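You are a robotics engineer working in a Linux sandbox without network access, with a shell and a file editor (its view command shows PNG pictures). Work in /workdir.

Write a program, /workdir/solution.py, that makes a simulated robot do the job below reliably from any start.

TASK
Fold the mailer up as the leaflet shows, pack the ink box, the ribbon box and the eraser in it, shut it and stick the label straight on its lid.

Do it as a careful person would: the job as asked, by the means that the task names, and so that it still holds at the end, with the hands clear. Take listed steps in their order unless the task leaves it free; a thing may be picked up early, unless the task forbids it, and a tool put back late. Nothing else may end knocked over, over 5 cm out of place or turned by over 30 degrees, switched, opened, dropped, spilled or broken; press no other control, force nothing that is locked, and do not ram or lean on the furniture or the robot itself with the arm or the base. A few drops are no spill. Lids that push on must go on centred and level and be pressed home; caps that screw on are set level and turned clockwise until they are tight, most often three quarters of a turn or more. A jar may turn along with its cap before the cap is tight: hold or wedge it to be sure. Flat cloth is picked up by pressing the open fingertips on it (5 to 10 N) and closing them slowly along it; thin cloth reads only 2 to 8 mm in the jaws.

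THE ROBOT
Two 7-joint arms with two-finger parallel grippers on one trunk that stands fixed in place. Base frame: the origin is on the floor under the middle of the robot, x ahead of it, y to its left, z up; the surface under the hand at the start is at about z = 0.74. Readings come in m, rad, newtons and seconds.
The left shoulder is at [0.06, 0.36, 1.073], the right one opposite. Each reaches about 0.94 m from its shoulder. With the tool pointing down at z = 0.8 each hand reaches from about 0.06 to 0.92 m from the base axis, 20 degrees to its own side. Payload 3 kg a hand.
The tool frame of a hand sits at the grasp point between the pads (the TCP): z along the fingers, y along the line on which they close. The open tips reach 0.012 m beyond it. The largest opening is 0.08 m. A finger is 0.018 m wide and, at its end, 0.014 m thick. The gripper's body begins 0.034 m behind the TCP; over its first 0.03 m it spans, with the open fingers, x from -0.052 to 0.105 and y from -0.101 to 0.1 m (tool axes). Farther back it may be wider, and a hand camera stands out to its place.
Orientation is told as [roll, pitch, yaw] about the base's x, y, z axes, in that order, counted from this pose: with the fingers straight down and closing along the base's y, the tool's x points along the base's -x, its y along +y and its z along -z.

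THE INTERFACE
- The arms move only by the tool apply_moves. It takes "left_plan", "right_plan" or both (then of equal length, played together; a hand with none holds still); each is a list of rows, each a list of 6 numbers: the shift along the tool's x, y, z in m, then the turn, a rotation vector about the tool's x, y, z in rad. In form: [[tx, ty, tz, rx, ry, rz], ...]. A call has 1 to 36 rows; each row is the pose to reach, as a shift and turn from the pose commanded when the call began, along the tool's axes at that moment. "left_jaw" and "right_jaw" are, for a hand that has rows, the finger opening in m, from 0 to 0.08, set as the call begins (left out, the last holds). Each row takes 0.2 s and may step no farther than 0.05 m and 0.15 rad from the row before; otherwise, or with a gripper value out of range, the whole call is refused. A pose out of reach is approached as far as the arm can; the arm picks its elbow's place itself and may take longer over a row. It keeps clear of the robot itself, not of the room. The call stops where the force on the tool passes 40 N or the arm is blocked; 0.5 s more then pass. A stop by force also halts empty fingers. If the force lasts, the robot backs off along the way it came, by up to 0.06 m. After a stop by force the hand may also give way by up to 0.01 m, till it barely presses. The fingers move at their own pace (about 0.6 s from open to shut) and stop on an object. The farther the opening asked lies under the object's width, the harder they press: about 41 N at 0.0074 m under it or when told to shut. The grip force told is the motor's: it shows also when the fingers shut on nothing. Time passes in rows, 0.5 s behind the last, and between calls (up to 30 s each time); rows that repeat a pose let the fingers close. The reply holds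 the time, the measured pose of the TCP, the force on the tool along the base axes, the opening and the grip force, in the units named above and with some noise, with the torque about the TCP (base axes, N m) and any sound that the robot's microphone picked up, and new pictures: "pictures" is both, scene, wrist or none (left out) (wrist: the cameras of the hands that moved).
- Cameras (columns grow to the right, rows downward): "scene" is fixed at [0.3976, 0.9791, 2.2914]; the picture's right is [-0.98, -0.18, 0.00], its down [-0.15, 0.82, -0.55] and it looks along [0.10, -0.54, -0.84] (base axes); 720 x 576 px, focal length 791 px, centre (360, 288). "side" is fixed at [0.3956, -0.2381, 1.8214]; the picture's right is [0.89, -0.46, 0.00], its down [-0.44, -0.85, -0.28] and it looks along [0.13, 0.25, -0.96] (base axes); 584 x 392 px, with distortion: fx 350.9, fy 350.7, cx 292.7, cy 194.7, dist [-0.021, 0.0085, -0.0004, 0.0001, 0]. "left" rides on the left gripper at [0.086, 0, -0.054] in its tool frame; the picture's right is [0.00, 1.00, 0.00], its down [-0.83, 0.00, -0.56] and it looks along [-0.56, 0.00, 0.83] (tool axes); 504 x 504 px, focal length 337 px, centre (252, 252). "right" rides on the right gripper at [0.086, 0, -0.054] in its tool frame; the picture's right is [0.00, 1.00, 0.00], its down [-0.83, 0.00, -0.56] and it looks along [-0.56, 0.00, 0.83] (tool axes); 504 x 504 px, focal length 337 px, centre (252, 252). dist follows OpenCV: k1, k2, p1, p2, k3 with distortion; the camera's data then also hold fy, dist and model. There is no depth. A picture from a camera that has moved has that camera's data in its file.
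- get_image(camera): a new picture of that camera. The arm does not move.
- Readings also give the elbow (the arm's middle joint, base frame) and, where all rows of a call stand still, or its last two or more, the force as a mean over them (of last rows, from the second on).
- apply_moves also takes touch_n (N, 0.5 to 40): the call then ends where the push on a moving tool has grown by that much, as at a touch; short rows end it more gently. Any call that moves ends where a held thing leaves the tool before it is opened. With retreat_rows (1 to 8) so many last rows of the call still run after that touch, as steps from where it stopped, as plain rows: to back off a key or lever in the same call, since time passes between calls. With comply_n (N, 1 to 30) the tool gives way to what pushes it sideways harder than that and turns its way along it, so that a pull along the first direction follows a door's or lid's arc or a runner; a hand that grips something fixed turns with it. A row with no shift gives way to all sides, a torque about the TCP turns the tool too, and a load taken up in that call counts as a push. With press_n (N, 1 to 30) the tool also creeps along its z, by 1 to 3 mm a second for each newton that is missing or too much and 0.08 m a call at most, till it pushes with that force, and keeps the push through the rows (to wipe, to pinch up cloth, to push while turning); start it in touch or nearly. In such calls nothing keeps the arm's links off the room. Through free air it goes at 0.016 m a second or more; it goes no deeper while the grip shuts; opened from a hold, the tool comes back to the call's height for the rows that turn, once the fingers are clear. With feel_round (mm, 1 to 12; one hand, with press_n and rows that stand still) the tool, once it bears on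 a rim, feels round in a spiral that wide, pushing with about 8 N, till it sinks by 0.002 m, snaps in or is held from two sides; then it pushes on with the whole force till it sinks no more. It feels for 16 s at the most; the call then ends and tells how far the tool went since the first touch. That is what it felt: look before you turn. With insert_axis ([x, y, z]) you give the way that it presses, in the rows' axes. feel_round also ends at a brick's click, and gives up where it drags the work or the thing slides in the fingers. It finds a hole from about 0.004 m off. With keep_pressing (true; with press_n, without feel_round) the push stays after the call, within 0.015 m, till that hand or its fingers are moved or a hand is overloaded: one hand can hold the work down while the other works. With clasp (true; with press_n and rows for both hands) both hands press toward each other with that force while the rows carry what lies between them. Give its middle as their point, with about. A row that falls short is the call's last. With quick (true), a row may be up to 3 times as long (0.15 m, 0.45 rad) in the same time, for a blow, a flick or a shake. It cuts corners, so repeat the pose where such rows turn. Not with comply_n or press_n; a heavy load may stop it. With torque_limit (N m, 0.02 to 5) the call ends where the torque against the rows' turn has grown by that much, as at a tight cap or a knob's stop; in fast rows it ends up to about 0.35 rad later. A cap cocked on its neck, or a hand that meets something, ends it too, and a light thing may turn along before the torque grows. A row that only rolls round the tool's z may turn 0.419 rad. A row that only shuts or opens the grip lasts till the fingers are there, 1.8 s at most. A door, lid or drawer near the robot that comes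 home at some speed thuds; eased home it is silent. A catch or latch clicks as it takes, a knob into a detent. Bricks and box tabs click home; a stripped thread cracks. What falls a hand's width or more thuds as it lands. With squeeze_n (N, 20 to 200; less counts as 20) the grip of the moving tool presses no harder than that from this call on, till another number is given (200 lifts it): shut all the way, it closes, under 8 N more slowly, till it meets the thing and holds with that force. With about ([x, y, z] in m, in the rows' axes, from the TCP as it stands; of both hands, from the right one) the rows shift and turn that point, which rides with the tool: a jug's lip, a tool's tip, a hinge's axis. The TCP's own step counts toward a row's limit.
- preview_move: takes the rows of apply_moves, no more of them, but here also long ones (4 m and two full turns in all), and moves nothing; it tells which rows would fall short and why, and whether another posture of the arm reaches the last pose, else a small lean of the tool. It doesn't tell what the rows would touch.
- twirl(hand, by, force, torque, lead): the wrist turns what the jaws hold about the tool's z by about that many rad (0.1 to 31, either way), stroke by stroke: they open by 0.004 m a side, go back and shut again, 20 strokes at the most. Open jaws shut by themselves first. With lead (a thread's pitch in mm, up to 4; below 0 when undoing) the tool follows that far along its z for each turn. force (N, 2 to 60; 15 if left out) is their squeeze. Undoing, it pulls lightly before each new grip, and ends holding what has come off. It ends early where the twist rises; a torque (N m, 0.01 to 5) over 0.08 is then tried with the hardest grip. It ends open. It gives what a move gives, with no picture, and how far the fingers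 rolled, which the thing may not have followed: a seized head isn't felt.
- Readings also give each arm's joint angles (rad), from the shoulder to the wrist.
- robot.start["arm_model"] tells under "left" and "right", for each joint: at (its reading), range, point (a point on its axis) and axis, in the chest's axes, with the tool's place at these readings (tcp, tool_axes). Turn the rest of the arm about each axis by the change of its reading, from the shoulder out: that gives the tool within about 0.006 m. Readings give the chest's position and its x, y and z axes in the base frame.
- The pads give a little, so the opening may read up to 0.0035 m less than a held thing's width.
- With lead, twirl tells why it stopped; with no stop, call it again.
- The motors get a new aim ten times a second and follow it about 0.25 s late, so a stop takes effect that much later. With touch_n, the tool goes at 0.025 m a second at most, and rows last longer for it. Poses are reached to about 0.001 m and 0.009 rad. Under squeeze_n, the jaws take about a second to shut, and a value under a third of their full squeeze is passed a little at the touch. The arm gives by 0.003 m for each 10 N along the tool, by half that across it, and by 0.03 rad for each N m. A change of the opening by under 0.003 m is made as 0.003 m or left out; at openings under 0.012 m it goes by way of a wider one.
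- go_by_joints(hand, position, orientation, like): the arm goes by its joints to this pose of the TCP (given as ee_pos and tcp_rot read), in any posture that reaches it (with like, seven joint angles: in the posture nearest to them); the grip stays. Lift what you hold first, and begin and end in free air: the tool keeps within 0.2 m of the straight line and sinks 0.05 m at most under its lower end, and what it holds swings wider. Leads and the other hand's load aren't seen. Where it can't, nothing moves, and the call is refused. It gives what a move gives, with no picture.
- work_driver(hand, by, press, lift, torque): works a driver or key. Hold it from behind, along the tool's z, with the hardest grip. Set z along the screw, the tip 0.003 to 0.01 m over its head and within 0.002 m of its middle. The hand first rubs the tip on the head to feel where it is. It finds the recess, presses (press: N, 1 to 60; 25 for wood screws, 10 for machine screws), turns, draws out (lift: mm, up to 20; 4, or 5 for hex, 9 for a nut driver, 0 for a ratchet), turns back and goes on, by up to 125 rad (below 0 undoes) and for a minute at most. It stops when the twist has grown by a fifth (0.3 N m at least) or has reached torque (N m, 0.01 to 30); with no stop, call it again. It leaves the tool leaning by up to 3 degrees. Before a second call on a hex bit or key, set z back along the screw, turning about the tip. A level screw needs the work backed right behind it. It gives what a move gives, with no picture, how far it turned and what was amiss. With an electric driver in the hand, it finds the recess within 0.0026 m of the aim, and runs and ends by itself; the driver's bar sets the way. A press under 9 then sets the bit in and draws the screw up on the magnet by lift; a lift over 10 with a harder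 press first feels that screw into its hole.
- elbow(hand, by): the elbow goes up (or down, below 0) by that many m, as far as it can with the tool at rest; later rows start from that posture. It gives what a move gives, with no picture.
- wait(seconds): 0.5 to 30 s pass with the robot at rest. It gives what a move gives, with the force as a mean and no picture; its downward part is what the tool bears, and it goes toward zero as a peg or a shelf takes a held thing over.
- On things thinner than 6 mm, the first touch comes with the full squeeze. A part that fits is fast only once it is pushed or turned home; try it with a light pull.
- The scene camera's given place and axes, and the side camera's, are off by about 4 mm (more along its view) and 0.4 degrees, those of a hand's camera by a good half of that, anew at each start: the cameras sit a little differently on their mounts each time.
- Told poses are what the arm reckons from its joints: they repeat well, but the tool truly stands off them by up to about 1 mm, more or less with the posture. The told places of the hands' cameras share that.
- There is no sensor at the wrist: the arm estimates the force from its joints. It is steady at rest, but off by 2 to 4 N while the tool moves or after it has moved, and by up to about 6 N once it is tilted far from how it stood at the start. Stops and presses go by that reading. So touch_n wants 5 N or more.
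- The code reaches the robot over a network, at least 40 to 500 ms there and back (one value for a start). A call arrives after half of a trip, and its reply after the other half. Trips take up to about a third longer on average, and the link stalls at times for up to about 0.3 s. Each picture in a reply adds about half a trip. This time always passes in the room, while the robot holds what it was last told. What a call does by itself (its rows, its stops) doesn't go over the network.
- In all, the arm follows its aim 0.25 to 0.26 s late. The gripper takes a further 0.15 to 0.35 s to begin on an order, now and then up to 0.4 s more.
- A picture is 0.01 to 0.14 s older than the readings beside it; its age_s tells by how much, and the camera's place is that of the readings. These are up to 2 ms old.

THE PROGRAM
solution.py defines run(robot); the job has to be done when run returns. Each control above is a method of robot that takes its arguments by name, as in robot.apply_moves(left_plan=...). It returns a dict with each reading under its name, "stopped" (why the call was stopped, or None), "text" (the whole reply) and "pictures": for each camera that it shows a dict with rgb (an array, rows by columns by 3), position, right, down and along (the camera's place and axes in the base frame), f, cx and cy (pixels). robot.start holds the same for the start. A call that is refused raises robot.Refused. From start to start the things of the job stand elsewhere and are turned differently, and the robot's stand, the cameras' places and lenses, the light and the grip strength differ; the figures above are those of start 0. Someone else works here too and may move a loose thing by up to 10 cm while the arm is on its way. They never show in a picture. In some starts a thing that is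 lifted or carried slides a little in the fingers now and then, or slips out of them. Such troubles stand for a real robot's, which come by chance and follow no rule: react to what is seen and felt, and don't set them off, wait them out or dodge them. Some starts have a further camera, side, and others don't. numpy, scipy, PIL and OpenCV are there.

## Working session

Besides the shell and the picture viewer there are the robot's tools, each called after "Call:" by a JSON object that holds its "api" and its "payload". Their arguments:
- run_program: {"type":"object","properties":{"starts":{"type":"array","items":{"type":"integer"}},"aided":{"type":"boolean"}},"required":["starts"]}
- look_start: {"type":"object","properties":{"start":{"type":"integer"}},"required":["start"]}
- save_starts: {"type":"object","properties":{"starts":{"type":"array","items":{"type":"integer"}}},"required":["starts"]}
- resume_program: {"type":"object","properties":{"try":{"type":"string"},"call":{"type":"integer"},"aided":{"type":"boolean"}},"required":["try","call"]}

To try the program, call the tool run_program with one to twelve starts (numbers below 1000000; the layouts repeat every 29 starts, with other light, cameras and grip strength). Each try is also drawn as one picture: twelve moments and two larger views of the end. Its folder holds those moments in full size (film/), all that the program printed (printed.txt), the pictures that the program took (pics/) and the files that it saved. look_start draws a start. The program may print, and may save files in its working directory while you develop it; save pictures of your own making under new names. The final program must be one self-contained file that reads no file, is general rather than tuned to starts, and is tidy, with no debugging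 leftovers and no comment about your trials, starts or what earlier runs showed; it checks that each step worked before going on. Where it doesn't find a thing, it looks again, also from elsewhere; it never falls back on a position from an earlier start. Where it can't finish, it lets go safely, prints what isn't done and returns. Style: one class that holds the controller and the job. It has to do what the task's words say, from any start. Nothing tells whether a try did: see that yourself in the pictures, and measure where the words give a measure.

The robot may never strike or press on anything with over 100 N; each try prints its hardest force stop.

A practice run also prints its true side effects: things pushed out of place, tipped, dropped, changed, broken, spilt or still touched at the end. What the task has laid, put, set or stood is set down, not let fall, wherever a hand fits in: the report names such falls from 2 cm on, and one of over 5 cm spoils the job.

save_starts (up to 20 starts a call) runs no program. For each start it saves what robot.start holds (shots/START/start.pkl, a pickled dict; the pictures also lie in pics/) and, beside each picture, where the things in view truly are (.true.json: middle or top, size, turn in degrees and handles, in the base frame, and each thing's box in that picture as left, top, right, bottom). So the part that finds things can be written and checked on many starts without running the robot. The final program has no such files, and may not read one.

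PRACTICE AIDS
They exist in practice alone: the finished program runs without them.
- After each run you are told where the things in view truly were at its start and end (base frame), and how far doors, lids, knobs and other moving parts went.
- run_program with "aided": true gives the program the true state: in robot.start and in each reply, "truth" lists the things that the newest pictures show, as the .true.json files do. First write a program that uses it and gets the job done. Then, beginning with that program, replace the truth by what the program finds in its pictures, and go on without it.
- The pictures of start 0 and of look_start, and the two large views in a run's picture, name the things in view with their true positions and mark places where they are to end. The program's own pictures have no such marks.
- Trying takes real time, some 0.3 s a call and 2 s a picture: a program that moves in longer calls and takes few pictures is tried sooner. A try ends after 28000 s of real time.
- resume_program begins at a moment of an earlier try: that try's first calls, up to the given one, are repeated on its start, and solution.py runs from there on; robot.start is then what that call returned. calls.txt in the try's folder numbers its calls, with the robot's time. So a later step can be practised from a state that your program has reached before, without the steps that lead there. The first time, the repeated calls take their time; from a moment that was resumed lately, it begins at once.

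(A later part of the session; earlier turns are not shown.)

```bash
cd /workdir; for d in runs/11[5-7]_* runs/12[89]_* runs/133_*; do [ -f $d/log.txt ] || continue; python3 - $d <<'E'
import sys,re
L=open(sys.argv[1]+'/log.txt').read().split('\n')
for i,l in enumerate(L):
    if 'fold_lid_flaps.nudge' in l:
        f=re.search(r'F\(([^)]*)\)',l).group(1).split(',')[2]
        W=[x for x in L[i:i+20] if 'pinch_wing R' in x][:7]
        ys=[int(re.search(r'M\(\S* y(-?\d+)',x).group(1)) for x in L[i:i+20] if 'M(' in x and ('pinch_wing R' in x or 'fold_tuck' in x)]
        print(f"{f}:{max(map(abs,ys)) if ys else '-'}",end=' ')
E
done; echo
```

```text
4:9 6:3 1:3 2:3 2:9 3:2 1:3 2:3 7:3 6:3 13:4 6:2 17:3 10:2 8:3 11:3 10:3 12:3 11:2 13:3 11:2 13:3 12:2 6:3 13:3 10:3 13:2 12:3 10:2 9:4 10:3 13:2 6:3 14:2 6:2 13:2 15:3 12:2 15:3 13:3 10:5 13:3 8:3 11:3 8:3 7:3 9:3 6:14 18:3 18:3 
```

```bash
cd /workdir; wc -l src/*.py; cat dev/final.sh; cat dev/mk.sh; cat src/e_fold.py
```

```text
  169 src/a_head.py
  175 src/b_motion.py
  212 src/c_vision.py
  363 src/d_table.py
  392 src/e_fold.py
  201 src/f_finish.py
  173 src/f_label.py
   86 src/g_job.py
 1771 total
#!/bin/bash
# builds the stripped, self-contained solution.py
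cd /workdir; cat src/*.py | grep -v 'self\.mark(' > solution.py; python3 -m pyflakes solution.py 2>/dev/null; python3 -m py_compile solution.py; grep -n 'ab(' solution.py | grep -v 'rub_lab\|_label(' ; wc -l solution.py
#!/bin/bash
# usage: mk.sh 'python body of run(robot)'
cd /workdir; (cat src/*.py | sed '/^def run(robot)/,$d'; cat dev/stub.py dev/probe.py; echo "def run(robot):"; echo "$1" | sed 's/^/    /') > solution.py; python3 -m pyflakes solution.py 2>/dev/null; python3 -m py_compile solution.py
    # ---------------------------------------------------------------- working on the mailer
    # The steps are written for the right hand as the main one; they are mirrored when the left hand leads.

    def lead(self, name):
        self.main, self.other = name, PARTNER[name]

    def placed(self, local):
        """The world pose for one given in the mailer's frame."""
        sign = SIGN[self.main]
        return self.base @ np.diag([sign, 1, 1, 1]) @ local @ np.diag([1, sign, 1, 1])

    def local(self, target):
        sign = SIGN[self.main]
        return np.diag([sign, 1, 1, 1]) @ np.linalg.inv(self.base) @ target @ np.diag([1, sign, 1, 1])

    def tip(self, name):
        return self.local(self.measured(name))[:3, 3]

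    def force(self, name):
        force = self.reading.get(name + '_mean force', self.reading[name + '_wrist_force'])
        return self.base[:3, :3].T @ force * (SIGN[self.main], 1, 1)

    def go(self, name, *path, **options):
        """Moves one hand through poses in the mailer's frame."""
        return self.move({name: [self.placed(target) for target in path]}, **options)

    def fly(self, name, *path, **options):
        """The same through free air, where the hand may swerve."""
        self.glide(name, [self.placed(target) for target in path], step=30, **options)

    def approach(self, name, target, height=110, jaw=None):
        self.travel(name, self.placed(target), height, jaw)

    def nudge(self, name, shift, **options):
        return self.go(name, pose(shift) @ self.local(self.aim[name]), **options)

    def lift(self, name, height):
        """Eases off what the hand presses on and goes up."""
        above = self.roomy(name, raised(self.measured(name), height))
        try:
            self.move({name: [raised(self.measured(name), 3)]}, step=4, rest=0)
        except RuntimeError as trouble:
            print('lifting on after:', trouble)
        self.settle({name: above})

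    def feel(self, name, direction, force, first, stiffness, limit):
        """Creeps in a direction until the hand pushes with `force`. Returns the force that the hand then feels."""
        before, gone, step = self.force(name), 0, first
        while gone <= limit:
            self.nudge(name, step * np.array(direction), step=1.5, rest=3)
            gone += step
            felt = self.force(name) - before
            push = -felt @ direction
            if push > 0.8 * force:
                return felt
            step = (force - push) / stiffness if push > 2 else np.clip(force / stiffness, 2, 4)
        raise RuntimeError('nothing was felt where the card should be')

    def hold_down(self, name, force):
        """Presses the card below the fingertips onto the table and stays."""
        x, y, z = self.feel(name, (0, 0, -1), force, first=8, stiffness=2, limit=25)
        self.nudge(name, (x / 5, y / 5, (z - force) / 2 - np.hypot(x, y) / 4), step=3, rest=2)

    def hold_flap(self, name, lean=3):
        """Holds the blank down by the flat side flap on the hand's own side."""
        sign = 1 if name == self.main else -1
        self.approach(name, pose([178 * sign, 0, 10], hand(90 - 90 * sign, lean)), jaw=70)
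        self.hold_down(name, 21)

    def bite(self, name, at, direction, reach, force):
        """Sets the back of a finger, posed by at(distance from the hinge, height), against the edge of a flat panel.
        Returns the height just over the table and the distance that keeps up the push."""
        self.go(name, *[at(reach - 14, height) for height in (16, 10, 7, 5.5, 4.6, 3.9, 3.2, 2.6, 2, 1.4)], rest=2)
        floor = self.tip(name)[2] - CARD + 0.9
        self.go(name, at(reach - 10, 7), at(reach + 7, 7), at(reach + 7, floor + 2), at(reach + 6, floor + 0.8),
                at(reach + 4, floor + 0.3), step=6, rest=2)
        floor += np.clip(floor + 0.3 - self.tip(name)[2], -0.8, 0.8)
        self.go(name, at(reach + 3, floor), rest=2)
        self.feel(name, direction, force, first=3, stiffness=3, limit=12)
        return floor, reach - (self.local(self.aim[name]) - at(reach, floor))[:3, 3] @ direction

    def watch(self):
        """Views of the mailer from both sides."""
        for name in self.in_turn(self.base[1, 3]):
            self.travel(name, self.base @ self.viewpoint((40 * SIGN[name], 40, 30), hand(90 - 90 * SIGN[name]), 340),
                        height=190, jaw=80)
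        return self.look()

    def inspect(self, expected, loose=(), rivals=None):
        """Looks at the mailer and measures its place and its `expected` and `loose` hinges. The expected hinges may
        also be folded less, down to flat, or else stand as in one of the `rivals`. Returns the worst shortfall."""
        hinges = [*loose, *expected]
        rivals = rivals or [{hinge: guess} for hinge, angle in expected.items() for guess in np.linspace(0, angle, 8)]
        for attempt in range(3):
            self.angle.update(expected)
            views = self.watch()
            if attempt:
                self.base = climb(lambda place: self.overlap(views, place, {}), self.base, (20, 8, 3))
            self.fit(views, hinges, windows=(16, 16, 10, 10))
            for rival in rivals:
                doubt = 0.3 * sum(abs(angle - expected[hinge]) for hinge, angle in rival.items())
                if self.overlap(views, self.base, rival) - doubt > self.overlap(views, self.base, {}):
                    self.angle.update(rival)
            agreement = self.fit(views, hinges, windows=(10, 10, 6, 6, 4, 4, 4))
            self.mark('inspect %.2f ' % agreement + ' '.join('%s=%.0f' % (ab(h), self.angle[h]) for h in hinges) + ' |')
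            if agreement > 0.6 - 0.1 * attempt:
                return max([angle - self.angle[hinge] for hinge, angle in expected.items()], default=0)
        raise RuntimeError('the mailer does not look as it should')

    def calibrate(self):
        """Finds how the cameras sit on the hands, from views of the flat blank from several sides."""
        views = []
        for name in HANDS:
            self.lead(name)
            self.withdraw(self.other)
            for target, turn in (((0, 40, 0), hand(-165)), ((250, 40, 0), hand(-90, -20))):
                self.approach(name, self.viewpoint(target, turn, 330), jaw=80)
                views += self.look([name])
        views += self.watch()
        return self.fit(views, calibrate=True, windows=(12, 12, 8, 8, 6, 6, 4, 4, 4, 4)) > 0.5

    def fold_front(self):
        """Lifts the front wall by its edge and creases it well beyond upright."""
        self.lead('right')

        def edge(distance, height):
            return pose([55, -51.5 - distance, height], hand(0), (0, -16, 0))

        def face(distance, height, lean=0):
            return pose([55, -51.5 - distance, height], hand(-90, lean), (-9, 0, 0))

        self.approach('right', pose([150, -140, 90], hand(0)), jaw=4)
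        self.approach('left', pose([-20, 60, 100], hand(90, 25)), jaw=80)
        self.go('left', pose([-20, 21, 13], hand(90, 25)))
        self.hold_down('left', 21)
        floor = 0.8
        if self.angle['front'] < 9:
            self.go('right', edge(63, 30))
            floor, radius = self.bite('right', edge, (0, 1, 0), 56, 8)
            self.go('right', *[edge(*polar(radius, angle) + (0, floor)) for angle in range(4, 37, 4)], rest=0)
            self.go('right', *[edge(distance, floor + radius * sin(36)) for distance in (56, 70)], step=4)
        self.go('right', face(75, 30), face(62, floor + 2))
        arc = [face(54 * cos(angle), floor + max(2, 54 * sin(angle) - 9), np.interp(angle, [25, 65], [0, 15]))
               for angle in range(10, 66, 5)]
        self.go('right', *arc, step=6)
        arc = [face(*polar(np.interp(angle, [70, 100, 140], [46, 38, 28]), angle, 1.5) + (0, 1.5), 20)
               for angle in range(72, 140, 6)]
        self.go('right', *arc, step=10, rest=2)
        self.go('right', *arc[::-2], face(60, 90, 10))
        self.lift('left', 100)

    def raise_back(self):
        """Lifts the lid by the tuck flap's edge until lid and back wall stay off the table."""
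        self.lead('right')

        def edge(distance, height):
            return pose([-25, 51.5 + distance, height], hand(-90), (9, 0, 0))

        def about_lid(angle, radius):
            return edge(*polar(radius, angle) + (56.8, floor))

        def beneath(angle, radius, drop):
            return edge(radius * cos(angle), max(3, radius * sin(angle) - drop))

        self.approach(self.other, pose([-100, 240, 130], hand(-90)), jaw=0)
        self.go(self.other, edge(213, 60))
        self.approach(self.main, pose([22, -15, 100], hand(-90)), jaw=80)
        self.go(self.main, pose([22, -15, 14], hand(-90)))
        self.hold_down(self.main, 20)
        if self.angle['lid'] + self.angle['back'] < 5:
            floor, radius = self.bite(self.other, edge, (0, -1, 0), 206.5, 6)
            radius -= 56.8
            self.go(self.other, *[about_lid(angle, radius - angle / 40)
                                  for angle in (1, 2, 3, *range(4, 37, 2))], rest=0)
            self.go(self.other, *[about_lid(angle, radius + (36 - angle) / 3) for angle in range(34, 5, -3)],
                    edge(215, 12), step=20)
        self.go(self.other, edge(213, 6), edge(211, 3), edge(206, 3), step=3)
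        self.go(self.other, *[beneath(angle, np.interp(angle, [15, 30, 55], [205, 206.5, 208]), 17.5)
                              for angle in (5, 6, 8, 10, 12, 14, 16, 18, 21, 24, 27, 30, 35, 40, 45, 50, 55)])
        self.go(self.other, *[beneath(angle, 210, 22) for angle in range(55, 24, -5)], edge(215, 60))
        self.lift(self.main, 90)

    def fold_back(self):
        """Swings the lid over the base, which creases the back wall."""
        self.raise_back()

        def finger(distance, height, azimuth=-45):
            return pose([-40, 51.5 + distance, height], hand(azimuth), (9, 14, 0))

        self.hold_flap(self.main, 12)
        self.go(self.other, finger(215, 50, -90), finger(212, 25, -90))
        self.go(self.other, *[finger(*polar(207, angle) - (0, 32), np.interp(angle, [35, 70], [-90, -45]))
                              for angle in range(18, 81, 5)])
        arc = [finger(*polar(174, angle, 1.5) + (0, 1.5)) for angle in (85, 92, 100, 110, 120, 130, 138, 145, 152, 157)]
        self.go(self.other, *arc, step=15, rest=2)
        self.go(self.other, *arc[::-2], finger(*polar(174, 70)), finger(*polar(174, 60)), finger(120, 230))
        self.lift(self.main, 90)
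        self.angle['lid'] = 18

    def crease_front(self):
        """Presses the front wall almost flat on the base, so that it will stand upright by itself."""
        self.lead('right')

        def face(angle):
            distance, height = polar(46, angle, 1.5)
            return pose([-30, -51.5 - distance, 1.5 + height], hand(-90, np.interp(angle, [45, 125], [-10, 5])),
                        (-9, 0, 0))

        above = pose([-30, -105, 100], hand(-90, -10))
        self.approach(self.other, above, height=190, jaw=0)
        self.hold_flap(self.main)
        self.go(self.other, above, *map(face, range(45, 141, 5)), step=10, rest=2)
        for angle in (148, 154, 158, 161, 164, 167):
            self.go(self.other, face(angle), step=2, rest=2)
            if self.tip(self.other)[2] < 24.3 or np.linalg.norm(self.force(self.other)) > 30:
                break
        self.go(self.other, *map(face, range(150, 59, -10)), above)
        self.lift(self.main, 90)
        self.angle.update({'front': 86, 'left front ear': -20, 'right front ear': -20})

    def fold_ears(self, side):
        """Creases both ears of one side inward while the other hand holds the opposite side flap down."""
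        if self.angle['front'] < 78 and max(self.angle[f'{name} front ear'] for name in HANDS) < 20:
            self.crease_front()
        self.lead(side)
        sweep = (0, 15, 30, 45, 60, 75, 90, 105, 120, 135, 145)

        def back_ear(angle):
            turn = (rot('x', np.interp(angle, [0, 90], [0, 5])) @ rot('y', np.interp(angle, [15, 60, 90], [30, 10, 0]))
                    @ hand(-min(angle, 90)))
            x, y = polar(np.interp(angle, [0, 90, 145], [24, 27, 28]), angle, 1.5)
            start = max(78, 60 + 40 * cos(self.angle['back']))
            return pose([90 + x, np.interp(angle, [0, 30, 90, 135], [start, 62, 60, 61]) - y,
                         np.interp(angle, [0, 45, 90, 120], [28, 30, 25, 21])], turn, (-9, -25, 0))

        def front_ear(angle, lean=0):
            azimuth = np.interp(angle, [30, 90], [-135, -90])
            x, y = polar(np.interp(angle, [0, 90, 145], [30, 32, 36]), angle, 1.5 + 9 * abs(sin(angle - azimuth)))
            return pose([90 + x, y - 54, 20], rot('x', -lean) @ hand(azimuth), (0, -35, 0))

        self.approach(self.main, pose([200, 90, 200], hand(-20, 10)), height=190, jaw=50)
        self.hold_flap(self.other)
        self.go(self.main, *[pose(shift) @ back_ear(0) for shift in ((70, 0, 60), (40, 0, 8), (15, 0, 2), (0, 0, 0))])
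        self.go(self.main, *map(back_ear, sweep), step=8, rest=2)
        self.go(self.main, back_ear(120), pose([10, -10, 10]) @ back_ear(105),
                pose([90, -5, 90], hand(-90, 8)), step=15)
        self.go(self.main, *[pose([0, -12 - 45 * cos(self.angle['front']), rise]) @ front_ear(-15, rise / 10)
                             for rise in (70, 15, 0)], jaw=70)
        self.go(self.main, *map(front_ear, (-15, *sweep)), step=8, rest=2)
        self.go(self.main, front_ear(120), pose([10, 0, 10]) @ front_ear(90),
                pose([15, 0, 70]) @ front_ear(90), step=15)
        self.lift(self.other, 90)

    def pinch_front(self, name, y, z, jaw, press, ahead=0):
        """Comes down astride the front wall at the hand's own end, pinches it upright, slides it `ahead` and presses it
        onto the table. The hand leans outward only at the bottom, so that the wrist stays on its own side."""
        sign = 1 if name == self.main else -1

        def over(y, z, lean=0):
            return pose([66 * sign, y, z], hand(90 - 90 * sign, lean))

        self.approach(name, over(y, 110), height=195, jaw=jaw)
        if self.go(name, over(y, z + 38), step=15, rest=0) or self.go(name, over(y, z), step=5, touch_n=8):
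            raise RuntimeError('the mailer is not where it was seen')
        self.go(name, over(-51.5, z, 8), jaw=0, step=3, rest=5)
        if not 0.8 < 1000 * self.reading[name + '_opening'] < 4.5:
            raise RuntimeError('the front wall was not caught')
        self.base = pose([ahead, 0, 0]) @ self.base
        self.go(name, over(-51.5, z, 8), over(-51.5, z - press, 8), step=2, rest=2)

    def fold_inner(self):
        """Lifts the inner wall by its edge and folds it back onto the outer wall."""
        def edge(distance, height, y=-22):
            return pose([153.7 + distance, y, height], hand(-90), (0, 16, 0))

        self.fly(self.main, edge(64, 80), edge(64, 30), jaw=4)
        floor, radius = self.bite(self.main, edge, (-1, 0, 0), 56.3, 8)
        self.go(self.main, *[edge(*polar(radius, angle) + (0, floor)) for angle in range(3, 52, 3)],
                *[edge(*polar(radius + (51 - angle) / 4, angle) + (0, floor)) for angle in range(48, 11, -4)],
                edge(66, 10), edge(62, 3))
        self.go(self.main, *[edge(54 * cos(angle), max(3, floor + 54 * sin(angle) - 9))
                             for angle in range(10, 71, 5)], step=6)
        self.go(self.main, *[edge(*polar(np.interp(angle, [70, 120], [42, 48]), angle, 3) + (-1.5, 5),
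                                  np.interp(angle, [80, 130], [-22, 0])) for angle in range(76, 173, 6)], rest=2)
        self.go(self.main, *[pose([x, 0, z], hand(-90)) for x, z in ((135, 32), (158, 52), (180, 62), (182, 80))])

    @staticmethod
    def astride(x, z, roll, at=(0, 0, 0), lean=-12):
        """A pose with the jaws across the side wall, rolled outward."""
        return pose([x, -15, z], rot('y', roll) @ hand(-90, lean), at)

    def lift_outer(self):
        """Raises the outer wall by the inner one, far enough for it to stay off the table."""
        def pinched(angle):
            roll = np.interp(angle, [10, 70], [0, 14])
            return self.astride(*polar(63.8, angle) + polar(20.5, 90 + roll) + (93.3, 1.5), -roll)

        self.go(self.main, *[self.astride(160, z, 0) for z in (80, 79, 78, 60, 35, 25, 22)], jaw=40)
        self.go(self.main, self.astride(157, 22, 0), jaw=0, rest=4)
        self.go(self.main, *map(pinched, range(4, 77, 4)))
        self.go(self.main, self.astride(113, 83, -14, (0, -10, 0)), jaw=20, rest=3)
        self.go(self.main, self.astride(140, 84, 0, (0, -25, 0)), jaw=80, step=8)

    def push_outer(self):
        """Pushes the outer wall upright with one finger, brings the other one down behind the inner wall, and ends with
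        the palm over the ridge."""
        def pad(x, z, roll, gap=80, lean=-12):
            return self.astride(x, z, roll, (0, -gap / 2, 0), lean)

        upright = polar(49, 88) + (93.3, 1.5)
        self.go(self.main, pad(160, 70, 20), pad(160, 40, 35), pad(150, 23, 35), jaw=80, step=12)
        self.go(self.main, *[pad(*polar(49, angle) + (93.3, 1.5), 35) for angle in range(28, 90, 4)])
        for gap in (70, 63, 56, 50):
            self.go(self.main, pad(*upright, 36, gap), jaw=gap, step=1.5, rest=2)
        self.go(self.main, pad(95, 44, 30, 46, -6), pad(95, 30, 26, 46, -6), pad(94, 21, 24, 46, -6), jaw=46,
                step=5, rest=3)

    def palm(self, *path, **options):
        """Moves the main hand's palm over the ridge; each step is (x, z, roll)."""
        self.go(self.main, *[self.astride(*step, (0, 0, -47), -6) for step in path], step=1.5, turn=2, **options)

    def steady_back(self):
        """The main hand keeps the mailer down while the other one goes round and pushes the back wall upright."""
        self.palm((92, 66, 24), (91, 62, 23), rest=2)
        self.go(self.other, pose([-66, -51.5, 24], hand(180, 8)), jaw=30, rest=4)
        self.go(self.other, pose([-66, -50, 40], hand(180)), pose([-66, -47, 63], hand(180)))
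        self.fly(self.other, pose([-66, -47, 75], hand(180)), pose([-120, -50, 90], hand(180)),
                 pose([-230, 0, 130], hand(170, 8)), pose([-230, 140, 130], hand(120, 15)),
                 pose([-85, 160, 85], hand(90, 35)), pose([-85, 115, 46], hand(90, 35)), jaw=80, rest=0)
        self.go(self.other, pose([-85, 62, 46], hand(90, 35)), step=6, rest=2)

    def latch(self, x):
        """With the ridge flipped over at x, draws the inner wall in and presses its tab into the base's slot."""
        for dx, z, gap in ((-4, 61, 24), (-1, 64, 16), (0, 66, 12), (0, 66, 8)):
            self.palm((x + dx, z, 0), jaw=gap, rest=3)
        if not self.holds(self.main, 9):
            raise RuntimeError('the side wall did not fold over the ears')
        for z in (60, 57, 55, 53, 51, 49.5):
            self.palm((x, z, 0), rest=3)
            if 'click' in self.reading['text']:
                self.mark('click')
                break
        self.palm((x, 58, 0), jaw=30, rest=4)
        self.palm((x, 54, 0), rest=2)

    def tip_lid_back(self):
        """The other hand bends the lid backward, out of the wrists' way."""
        def finger(angle):
            y, z = polar(125, 90 - angle, -16)
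            return pose([-60, 53 + y, 58 + z], hand(180))

        self.fly(self.other, pose([-85, 115, 46], hand(90, 35)), pose([-85, 160, 85], hand(90, 35)),
                 pose([-220, 140, 190], hand(130, 15)), pose([-200, -15, 190], hand(180)),
                 pose([-60, -15, 190], hand(180)), jaw=0)
        self.go(self.other, *map(finger, range(-10, 71, 10)))
        self.fly(self.other, *map(finger, range(60, -1, -20)), pose([-160, 0, 190], hand(180)))

    def fold_side(self, side):
        """Rolls a side flap over the ears and latches it, from as far as it has come."""
        self.lead(side)
        outer, ridge, inner = (self.angle[f'{side} {part}'] for part in ('outer', 'ridge', 'inner'))
        tightest = self.placed(pose([225, -22, 43], hand(-90)))
        self.approach(side, pose([215, -22, 110], hand(-90)), height=190, jaw=4)
        self.pinch_front(self.other, -51.5 - 25 * cos(self.angle['front']), 24, jaw=70, press=6,
                         ahead=(self.roomy(side, tightest) - tightest)[0, 3])
        if outer < 20 and ridge + inner < 60:
            self.fold_inner()
        if outer < 20 or outer + ridge + inner < 100:
            self.lift_outer()
        self.push_outer()
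        if side == 'right':
            self.steady_back()
            self.palm((85, 61.5, 21), (79, 60, 10), (72, 57, 0), (67, 54, 0), (68, 54, 0), rest=2)
            self.latch(72)
            self.base = self.base @ pose([self.tip(side)[0] - 90, 0, 0])
            self.tip_lid_back()
            self.angle.update({'front': 91.5, 'back': 90, 'lid': -28})
        else:
            self.palm((92, 66, 24), (91, 61, 22), (87, 60, 10), (84, 57, 0), (82, 54, 0), rest=2)
            self.latch(90)
            self.let_go(self.other, 40)
        self.lift(side, 80)

    def side_latched(self, side):
        walls = [f'{side} {part}' for part in ('outer', 'ridge', 'inner')]
        latched = dict(zip(walls, (90, 88, 92)))
        sprung = [(0, 0, 0), (0, 0, 25), (0, 0, 80), (35, 0, 76), (50, 0, 76), (55, 25, 76), (55, 50, 76)]
        if self.inspect(latched, ['lid', 'tuck'], [dict(zip(walls, angles)) for angles in sprung]) > 20:
            self.fit(self.look(), ['front', 'back', 'lid'] * (side == 'right'))
            return False
        self.angle.update({**latched, 'front': 91.5, 'back': 90, f'{side} front ear': 90, f'{side} back ear': 90})
        return True
```

```bash
cd /workdir; cat src/f_finish.py src/f_label.py src/g_job.py
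```

```text
    # ---------------------------------------------------------------- packing and shutting

    def carry(self, name, way_in):
        """Takes a held item, low where the table is free, to the hand's side of the mailer and along the way in."""
        here, sign = self.aim[name], SIGN[name]
        x, y, z = apply(np.linalg.inv(self.base), here[:3, 3])
        beside = self.base @ pose([250 * sign, 0, z], hand(-90))
        path = [here, pose(apply(self.base, (sign * max(sign * x, 250), y, z)), here[:3, :3]),
                pose(beside[:3, 3], here[:3, :3])]
        way = np.linspace([step[:3, 3] for step in path[:-1]], [step[:3, 3] for step in path[1:]], 12)
        path.append(pose(beside[:3, 3], hand(-sign * (self.twist(name, here) + self.twist(name, beside)) / 2)))
        height = 26 if self.lookup(self.room, way[2:]).min() > 60 else 85
        self.glide(name, [raised(step, height) for step in (*path, beside)], step=30, rest=0)
        self.go(name, *way_in, step=40, rest=2)

    def locate(self, item):
        """Looks into the tray for the item; where it isn't there, looks for it all over the table."""
        name = self.packer(item)
        self.withdraw(PARTNER[name])
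        self.travel(name, self.base @ self.viewpoint((0, 10, 0), hand(-90, -20), 310), height=210, jaw=80)
        views = self.look([name])
        self.fit(views, ['lid'])
        for shift in (0, 90, -90, None):
            found = self.find_item(views, item)
            if found is not None:
                self.items[item] = found
                self.mark('%s at %s %.0f' % (item, (np.linalg.inv(self.base) @ found)[:2, 3].round(), heading(np.linalg.inv(self.base) @ found)))
                return
            if shift is not None:
                views = self.overview(shift)
        raise RuntimeError(f'the {item} was not found')

    def in_tray(self, item):
        return (abs(self.local(self.items[item])[:2, 3]) < (85, 50)).all()

    def seated(self, item):
        """Whether the item lies in its place, clear of where the wings and the tuck flap will go."""
        place = self.local(self.items[item])
        return abs(wrap(heading(place) - 90, 180)) < 15 and (abs(place[:2, 3] - SLOTS[item][:2]) < (12, 11)).all()

    def regrip(self, name, item):
        """Takes an item in the tray by its upper edges. One that lies against a side wall is first pried off it: the
        jaws open with one finger on its top while the other one pushes the wall away."""
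        for _ in range(3):
            x, y = self.local(self.items[item])[:2, 3]
            if abs(x) < 41 or item == 'eraser':
                break
            side = np.sign(x)
            self.approach(name, pose([side * min(abs(x), 54), np.clip(y, -15, 20), 34], hand(-90, 0, -6 * side)),
                          height=210, jaw=0)
            self.feel(name, (0, 0, -1), 5, first=8, stiffness=2.5, limit=22)
            self.nudge(name, (-18 * side, 0, 2), jaw=42, step=3, rest=4)
            self.lift(name, 60)
            self.locate(item)
        place = self.local(self.items[item])
        turn = hand(np.clip(wrap(heading(place) + 90, 180), -12, 12) - 90, 0, -np.clip(place[0, 3] / 4, -12, 12))
        target = pose([place[0, 3], np.clip(place[1, 3], -15, 20), 15], turn)
        self.approach(name, target @ pose([0, 0, -70]), height=210, jaw=ITEMS[item][1] + 9)
        self.go(name, target @ pose([0, 0, -28]), step=15, rest=0)
        self.go(name, target, step=4, touch_n=7)
        self.move({name: [self.aim[name]]}, jaw=0, rest=5)
        return np.linalg.inv(place) @ target if self.holds(name, ITEMS[item][1]) else None

    def packer(self, item):
        return 'left' if self.items[item][1, 3] > self.base[1, 3] else 'right'

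    def pack(self, item):
        """Lays the item on the tray's floor: the boxes at its ends, the eraser between them."""
        self.lead('right')
        name, inside = self.packer(item), self.in_tray(item)
        x, y, roll, height = SLOTS[item]
        self.withdraw(PARTNER[name])
        grip = self.regrip(name, item) if inside else self.pick(name, item)
        if grip is None:
            raise RuntimeError(f'the {item} was not caught')

        def over(across, rise):
            return pose([across, y, height + rise], hand(-90, 0, roll), (np.linalg.inv(grip)[0, 3], 0, 0))

        side, clear = SIGN[name], 80 - height + abs(roll) / 4
        if inside:
            self.go(name, raised(self.local(self.aim[name]), 22), over(0.7 * x, 28), step=8)
        else:
            self.carry(name, [over(190 * side, 28), over(150 * side, clear), over(0.7 * x, clear),
                              over(0.7 * x, clear - 1), over(0.7 * x, 30)])
        if not self.holds(name, ITEMS[item][1]):
            raise RuntimeError(f'the {item} has slipped out')
        self.go(name, over(0.8 * x, 12), over(x, 4), over(x, 0), step=4, touch_n=7)
        self.let_go(name, 8)

    @staticmethod
    def on_lid(x, inside, along, turn, at=(0, 0, 0)):
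        """A pose by the upright lid: `inside` in front of it and `along` above its hinge."""
        return pose([x, 52 - inside, 58.3 + along], turn, at)

    def pinch_wing(self, side, behind):
        """Sweeps a wing forward from `behind` the upright lid and pinches it flat against the lid."""
        self.lead(side)

        def back(x, inside, azimuth=25):
            return self.on_lid(x, inside, 52, hand(azimuth, 60), (-9, 36, 0))

        def astride(x, inside, azimuth, along):
            return self.on_lid(x, inside, along, hand(azimuth, 60), (-9, 0, 0))

        self.approach(side, pose([200, 80, 230], hand(0, 30)), height=230, jaw=44)
        self.go(side, raised(back(125, -behind), 100), back(121, -behind))
        self.go(side, back(121, -3), step=15, rest=0)
        self.go(side, *[back(*polar(40 - angle / 25, angle, 1.5) + (82, 0), np.interp(angle, [20, 80], [25, 0]))
                        for angle in range(10, 91, 10)], step=10, rest=0)
        self.go(side, self.on_lid(74, 23, 54, hand(25, 60), (-9, 22, 0)), step=5)
        self.go(side, astride(66, 11, 12, 60), jaw=26, step=5, rest=2)
        self.go(side, astride(58, 11, 0, 68), step=5)
        self.go(side, astride(58, 1, 0, 68), jaw=0, rest=4)
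        if not 3.2 < 1000 * self.reading[side + '_opening'] < 9:
            raise RuntimeError(f'the {side} wing was not caught')
        self.creased.add(side)

    def release_wing(self, side):
        self.lead(side)
        self.nudge(side, (0, 0, 3), jaw=30, rest=4)
        self.go(side, *[self.on_lid(x, 1, along, hand(0, 60), (-9, 0, 0))
                        for x, along in ((70, 68), (125, 100), (150, 140))], step=15)

    def fold_tuck(self):
        """Sweeps the tuck flap forward, only a little past square: its spring is what will keep the lid shut."""
        def finger(angle):
            return self.on_lid(5, *polar(40, angle, 1.5)[::-1] + (0, 99.7), hand(0), (0, 34, 0))

        def beside(x):
            return self.on_lid(x, -15, 139, hand(0), (0, 34, 0))

        self.go('right', pose([170, -40, 200], hand(0)), pose([170, 110, 200], hand(0)), beside(75), beside(5), jaw=40)
        self.go('right', *map(finger, range(0, 91, 5)), rest=0)
        self.go('right', self.on_lid(5, 12, 92, hand(0)), self.on_lid(5, 12, 88, hand(0)), step=3, rest=2)
        self.go('right', self.on_lid(5, 18, 125, hand(0)), self.on_lid(5, 18, 165, hand(0)))

    def hold_rim(self):
        """The right hand presses the tray down by its side wall, clear of the lid's way."""
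        self.lead('right')
        self.approach('right', pose([90, -5, 68], hand(0, 40), (-4, 0, 0)), height=220, jaw=56)
        self.hold_down('right', 19)

    def fold_lid_flaps(self):
        """Creases both wings and the tuck flap. The right hand holds the tray until the left one holds the lid; while
        there is room for its palm in front of the lid, that is the lid's stop."""
        self.lead('right')
        self.withdraw('left')
        if self.angle['tuck'] < 15:
            self.pinch_front('right', -51.5, 28, jaw=50, press=4)
            leave = [pose([66, y, z], hand(0, 8)) for y, z in ((-51.5, 28), (-62, 80))]
        else:
            self.approach('right', pose([89, -38, 70], hand(-90, 15)), height=220, jaw=0)
            self.hold_down('right', 19)
            leave = [pose([0, 0, rise]) @ self.local(self.measured('right')) for rise in (1, 20)]
        self.pinch_wing('left', 65)
        self.lead('right')
        self.go('right', leave[0], jaw=30, rest=4)
        self.fly('right', leave[1], pose([130, -70, 110], hand(0, 8)))
        self.nudge('left', (0, 0, -6), step=1.5, rest=2)
        self.fold_tuck()
        self.pinch_wing('right', 15)
        self.release_wing('right')
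        self.release_wing('left')
        self.angle['lid'] = -8

    def shut(self):
        """The left jaws straddle lid and tuck flap: the rear finger brings the lid forward, the front one bends the
        flap in behind the front wall and, once it is seen to stay there, the rear one presses the lid home."""
        gap, hinge = 70, np.array([50, 58.3])

        def on_top(lid, along, roll):
            return pose([0, *hinge + polar(along, 90 + lid, 1.5)], rot('x', roll) @ hand(180, 8), (0, gap / 2, 0))

        def on_flap(lid, tuck, clear):
            roll = lid + np.degrees(np.arcsin((29 * sin(tuck) - 1.5 * cos(tuck) + 1.5 + clear) / gap)) - 90
            point = hinge + polar(99.7, 90 + lid) + polar(29, 90 + lid + tuck, 1.5)
            return pose([0, *point], rot('x', roll) @ hand(180, 8), (0, -gap / 2, 0))

        first = [on_top(lid, np.interp(lid, [0, 52], [87, 82]), np.interp(lid, [25, 52], [-25, -17]))
                 for lid in np.linspace(min(self.angle['lid'], 45) - 7, 52, 10)]
        self.hold_rim()
        self.approach('left', raised(first[0], 60), height=220, jaw=gap)
        self.go('left', *first, step=12)
        bending = ((52, 57, 0), (53, 70, 1), (55, 85, 1), (56, 100, 1), (56, 112, 0), (58, 117, 0))
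        self.go('left', *[on_flap(*step) for step in bending], step=3)
        for step in ((62, 117, -1), (67, 112, -1), (72, 106, -1), (72, 88, 1)):
            self.go('left', on_flap(*step), step=2, rest=2)
        self.go('left', on_top(50, 40, 0), on_top(45, 60, -3), step=6)
        self.angle.update({'left wing': 95, 'right wing': 95})
        views = self.look()
        inside = {'lid': 72, 'tuck': 103}
        states = [inside] + [{'lid': lid, 'tuck': tuck} for lid in (35, 45, 55, 65) for tuck in (45, 60)]
        self.mark('tuck %s' % [int(self.overlap(views, self.base, state)) for state in states])
        if max(states, key=lambda state: self.overlap(views, self.base, state)) is not inside:
            raise RuntimeError('the tuck flap did not stay behind the front wall')
        self.go('left', on_top(62, 72, -3), *[on_top(lid, 72, -3) for lid in (70, 80, 88, 95)], step=2.5, rest=2)
        self.ajar = self.tip('left')[2] > 64
        self.lift('right', 60)
        self.lift('left', 60)
        self.angle.update({'left wing': 90, 'right wing': 90, 'tuck': 90})
    # ---------------------------------------------------------------- the label
    # Its frame has the origin in its middle and y along its length, toward the feeder's roll.

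    def label_contrast(self, views, place, depth):
        """How much brighter and less brown the label's rim is than its surroundings, were it in this place."""
        rim = [((normal + along * normal[[1, 0, 2]]) * (30, 40, 0), normal)
               for normal in np.r_[np.eye(3)[:2], -np.eye(3)[:2]] for along in np.linspace(-0.9, 0.9, 16)]
        lines = apply(place, [point + np.outer((-1, -0.5, 0.5, 1), depth * normal) for point, normal in rim])
        steps = []
        for view in views:
            pixels = self.project(view, lines)
            white = self.sample(view['light'], pixels) / view['level'] - self.sample(view['card'], pixels)
            steps.append(white @ (0.5, 0.5, -0.5, -0.5) * self.sample(view['clear'], pixels).all(1))
        return np.mean(steps)

    def fit_label(self, views, place, least=0.48):
        """The label's frame near `place` and in its plane, or None if there is no label."""
        fits = []
        for depth in (12, 6, 3, 1.5):
            fits = [climb(lambda guess: self.label_contrast(views, guess, depth), start, (depth / 3, depth / 8))
                    for start in (*fits, place)]
        best = max(fits, key=lambda fit: self.label_contrast(views, fit, 1.5))
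        self.mark('label contrast %.2f' % self.label_contrast(views, best, 3))
        return best if self.label_contrast(views, best, 3) > least else None

    def spot_label(self, views):
        """Where something looks most like the white label between the dark cheeks of a feeder that faces the robot."""
        pixels = [self.project(view, GRID + (0, 0, FEEDER)) for view in views]
        seen = sum(self.sample(view['clear'], at) for view, at in zip(views, pixels))
        shade = sum(self.sample(np.clip(2 * np.log(view['light'] / view['level']), -1, 1) * view['clear'], at)
                    for view, at in zip(views, pixels))
        shade = (shade / np.maximum(seen, 1)).astype(np.float32)
        best, found, middle = -np.inf, None, 22
        for yaw in range(-160, -19, 7):
            template = np.zeros((2 * middle + 1,) * 2)
            for weight, across, along in FEEDER_SHADES:
                part = np.zeros_like(template)
                self.paint(part, self.cells(apply(flat(*GRID[middle, middle, :2], yaw), corners(across, along, [0]))))
                template += weight * part / part.sum()
            score = cv2.filter2D(shade, -1, template, borderType=cv2.BORDER_CONSTANT)
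            if score.max() > best:
                best, found = score.max(), raised(flat(*GRID.reshape(-1, 3)[score.argmax(), :2], yaw), FEEDER)
        self.mark('label spot %.2f' % best)
        return found

    def find_label(self):
        """Finds the label on its feeder from close by; looks over the table again if it isn't there."""
        for shift in (None, 0, -90, 90):
            if shift is not None:
                self.label = self.spot_label(self.overview(shift))
            self.withdraw('left')
            self.travel('right', self.viewpoint(self.label[:3, 3], hand(180, -20), 250), height=200, jaw=80)
            found = self.fit_label(self.look(['right']), self.label)
            if found is not None:
                self.label = found
                return
        raise RuntimeError('the label was not found')

    def peel_path(self, azimuth, lean, slant):
        """Poses down to the label's free end, under it, up to where the jaws shut on it, and away with it."""
        turn, rise = rot('x', slant) @ hand(azimuth, lean), 4 * abs(sin(lean)) - FEEDER
        path = [self.label @ pose([0, y, z + rise], turn) for y, z in
                ((-20, 125), (-38, 85), (-38, 60), (-27, 60), (-24, 64), (-23, 69), (-27, 76), (-34, 95), (-34, 150),
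                 (-15, 200))]
        return [pose(AIR, path[0][:3, :3]), *path]

    def holding(self, y, z, extra=0):
        """The right hand's pose that has the pinched end of the label at this place over the lid."""
        slant = 40 - 10 * abs(self.grip[0, 2]) + extra
        return pose([20, y, z], rot('x', slant - 90), (0, self.grip[1, 3], 0)) @ self.grip

    def choose_grip(self):
        """The first way to hold the label in which the arm can both peel it and lay it, if possible with reserve.
        Ways that keep the wrist off the shoulder come first; one that has been tried goes to the back."""
        if self.grip is None:
            self.label_grips.sort(key=lambda way: any(self.wrist_room('right', step) < 0
                                                      for step in self.peel_path(*way, 28)))
        for extra in (4, 0):
            for azimuth, lean in self.label_grips:
                self.travel('right', pose(AIR, hand(azimuth - 90)), height=230, jaw=24)
                self.grip = pose([0, -29 - 3 * abs(sin(lean)), 0], rot('x', 90) @ hand(azimuth, lean))
                paths = [self.peel_path(azimuth, lean, 28 + extra),
                         [self.base @ self.holding(y, z, extra)
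                          for y, z in ((-20, 175), (-28, 70), (-70, 110), (-70, 200))]]
                if not any('short by' in self.robot.preview_move(right_plan=self.rows('right', path))['text']
                           for path in paths):
                    self.label_grips.sort(key=lambda other: other == (azimuth, lean))
                    self.mark('grip %d %d %d' % (azimuth, lean, extra))
                    return azimuth, lean
        raise RuntimeError('the label is out of reach')

    def peel_label(self):
        """Slips the slanted jaws over the label's free end, pinches it and peels it off upward."""
        self.find_label()
        path = self.peel_path(*self.choose_grip(), 28)
        self.move({'right': path[:2]}, turn=5)
        self.settle({'right': path[2]})
        self.move({'right': path[3:7]}, step=5, rest=2)
        self.move({'right': [path[6]]}, jaw=0, rest=5)
        self.mark('pinched')
        try:
            self.move({'right': path[7:10]}, step=6, rest=0)
            self.move({'right': path[10:]}, step=15)
        except RuntimeError as trouble:
            print('holding on after:', trouble)
            self.glide('right', [at_least(self.aim['right'], 200)], step=20)
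        self.mark('peeled')

    def label_held(self):
        """Brings the right hand over the lid, where the left camera sees whether and how it holds the label."""
        if self.jaw.get('right') != 0:
            return False
        self.lead('right')
        self.straighten('right', pose(AIR, hand(self.label_grips[-1][0] - 90)))
        self.go('right', self.holding(-20, 175), turn=5)
        self.settle({'right': self.placed(self.holding(-10, 155))})
        self.approach('left', self.viewpoint((20, 10, 130), hand(90, 10), 250), height=245, jaw=80)
        view, place = self.look(['left'])[0], self.aim['right'] @ np.linalg.inv(self.grip)
        far_end = self.project(view, apply(place, corners(range(-20, 21, 4), range(16, 29, 3), [0])))
        hides_lid = self.sample(view['card'], far_end[None]).mean() < 0.7
        held = self.fit_label([view], place, least=0.2) if hides_lid else None
        if held is not None:
            self.grip = np.linalg.inv(held) @ self.aim['right']
            self.mark('held %s %.1f' % (self.grip[:2, 3].round(1), heading(self.grip)))
        return held is not None

    def lay_label(self):
        """Sets the label's far edge on the lid, lays the rest down and lets go while the left hand holds it on."""
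        def tips(angle, slack):
            return self.holding(*polar(40 - self.grip[1, 3] - slack, 180 - angle) + (40, 59.5))

        low = 11 + 3 * abs(self.grip[0, 2])
        self.go('left', pose([20, 75, 130], hand(90, 35)), jaw=20)
        self.go('right', raised(tips(52, 0), 8), tips(52, 0), tips(44, 0.3), tips(36, 0.7), tips(26, 1.2),
                tips(17, 1.8), tips(low, 2.3), step=4, rest=2)
        self.mark('laid')
        self.go('left', pose([20, 50, 85], hand(90, 35)), pose([20, 27, 70], hand(90, 35)), step=15, rest=2)
        self.hold_down('left', 9)
        self.nudge('right', (0, 0, 2), jaw=6, rest=4)
        self.go('right', *[pose([0, *shift]) @ self.local(self.aim['right'])
                           for shift in ((-6, 5), (-14, 9), (-24, 13), (-42, 35))], step=6)
        self.mark('released')
        self.lift('left', 60)

    def rub_label(self):
        """Dabs the label on from the lid's hinge toward its front, which also presses the lid home."""
        self.lead('left')

        def finger(y, z):
            return pose([-20, y, z], hand(-90))

        self.withdraw('right')
        self.approach('left', finger(12, 68), jaw=0)
        self.hold_down('left', 10)
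        depth = self.local(self.aim['left'])[2, 3]
        self.go('left', finger(12, 70), step=4)
        for y in range(28, -34, -12):
            pressed = finger(y, depth + (y - 12) / 18)
            self.go('left', finger(y, 70), *[raised(pressed, rise) for rise in (11, 8, 7, 6, 5, 4, 3, 1.5, 0)], rest=2)
            self.go('left', finger(y, 60), finger(y, 64), finger(y, 70))

    def labelled(self):
        """Whether the lid is shut and the label lies straight on it."""
        if self.inspect({'lid': 90}) > 10:
            return False
        self.withdraw('right')
        self.travel('left', self.base @ self.viewpoint((20, 0, 60), hand(180, -20), 250), jaw=80)
        found = self.fit_label(self.look(['left']), self.base @ pose([20, 0, 59.5]))
        if found is None:
            return False
        found = np.linalg.inv(self.base) @ found
        self.mark('label at %s %.1f' % (found[:2, 3].round(1), heading(found)))
        return abs(heading(found)) < 5 and (abs(found[:2, 3]) < (50, 10)).all()

    # ---------------------------------------------------------------- the job

    def ensure(self, step, check, tries=4):
        """Does a step, and does it again until the check finds that it has worked."""
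        for _ in range(tries):
            self.attempt(step)
            if self.persist(check):
                return
        raise RuntimeError('the step did not work')

    def attempt(self, action):
        """Does something that may fail."""
        try:
            action()
        except RuntimeError as trouble:
            self.recover(trouble)

    def persist(self, action):
        """What the action returns, after a second go if there was trouble."""
        try:
            return action()
        except RuntimeError as trouble:
            self.recover(trouble)
        return action()

    def prepare(self):
        self.make_room()
        if not (self.persist(self.calibrate) or self.calibrate()):
            raise RuntimeError('the blank does not look as it should')

    def raise_walls(self):
        flaps, ears = ['lid', 'tuck'], ['left front ear', 'right front ear']
        self.ensure(self.fold_front, lambda: self.inspect({'front': 68}) < 20)
        self.ensure(self.fold_back, lambda: self.inspect({'back': 60}, ['front', *flaps]) < 15)
        self.ensure(self.crease_front, lambda: self.inspect({'front': 86}, ['back', *flaps, *ears]) < 7)

    def turn_ears_in(self):
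        for side in HANDS:
            ears = {f'{side} front ear': 75, f'{side} back ear': 75}
            self.ensure(lambda: self.fold_ears(side), lambda: self.inspect(ears, ['front', 'back', 'lid', 'tuck']) < 14)

    def roll_sides(self):
        for side in ('right', 'left'):
            self.ensure(lambda: self.fold_side(side), lambda: self.side_latched(side))

    def pack_items(self):
        for item in ITEMS:
            for _ in range(5):
                self.attempt(lambda: self.pack(item))
                self.persist(lambda: self.locate(item))
                if self.seated(item):
                    break
            if not self.in_tray(item):
                raise RuntimeError(f'the {item} could not be packed')
        self.persist(lambda: self.inspect({}, ['lid', 'tuck']))

    def shut_lid(self):
        flaps = {'left wing': 95, 'right wing': 95, 'tuck': 54}
        self.ensure(self.fold_lid_flaps, lambda: self.inspect(flaps, ['lid']) < 12 and len(self.creased) == 2)
        self.ensure(self.shut, lambda: self.inspect({'lid': 90}) < 10)
        if self.ajar:
            raise RuntimeError('something keeps the lid from going home')

    def stick_label(self):
        self.ensure(self.peel_label, self.label_held)
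        self.attempt(self.lay_label)
        self.ensure(self.rub_label, self.labelled, tries=2)

    def work(self):
        """Does the whole job, or as much of it as can be done."""
        steps = [self.prepare, self.raise_walls, self.turn_ears_in, self.roll_sides, self.pack_items, self.shut_lid,
                 self.stick_label]
        try:
            while steps:
                steps[0]()
                steps.pop(0)
            for name in HANDS:
                self.withdraw(name)
        except (RuntimeError, ValueError, self.robot.Refused) as trouble:
            self.recover(trouble)
        print('not done: ' + ', '.join(step.__name__.replace('_', ' ') for step in steps) if steps else 'done')


def run(robot):
    MailerJob(robot).work()
```

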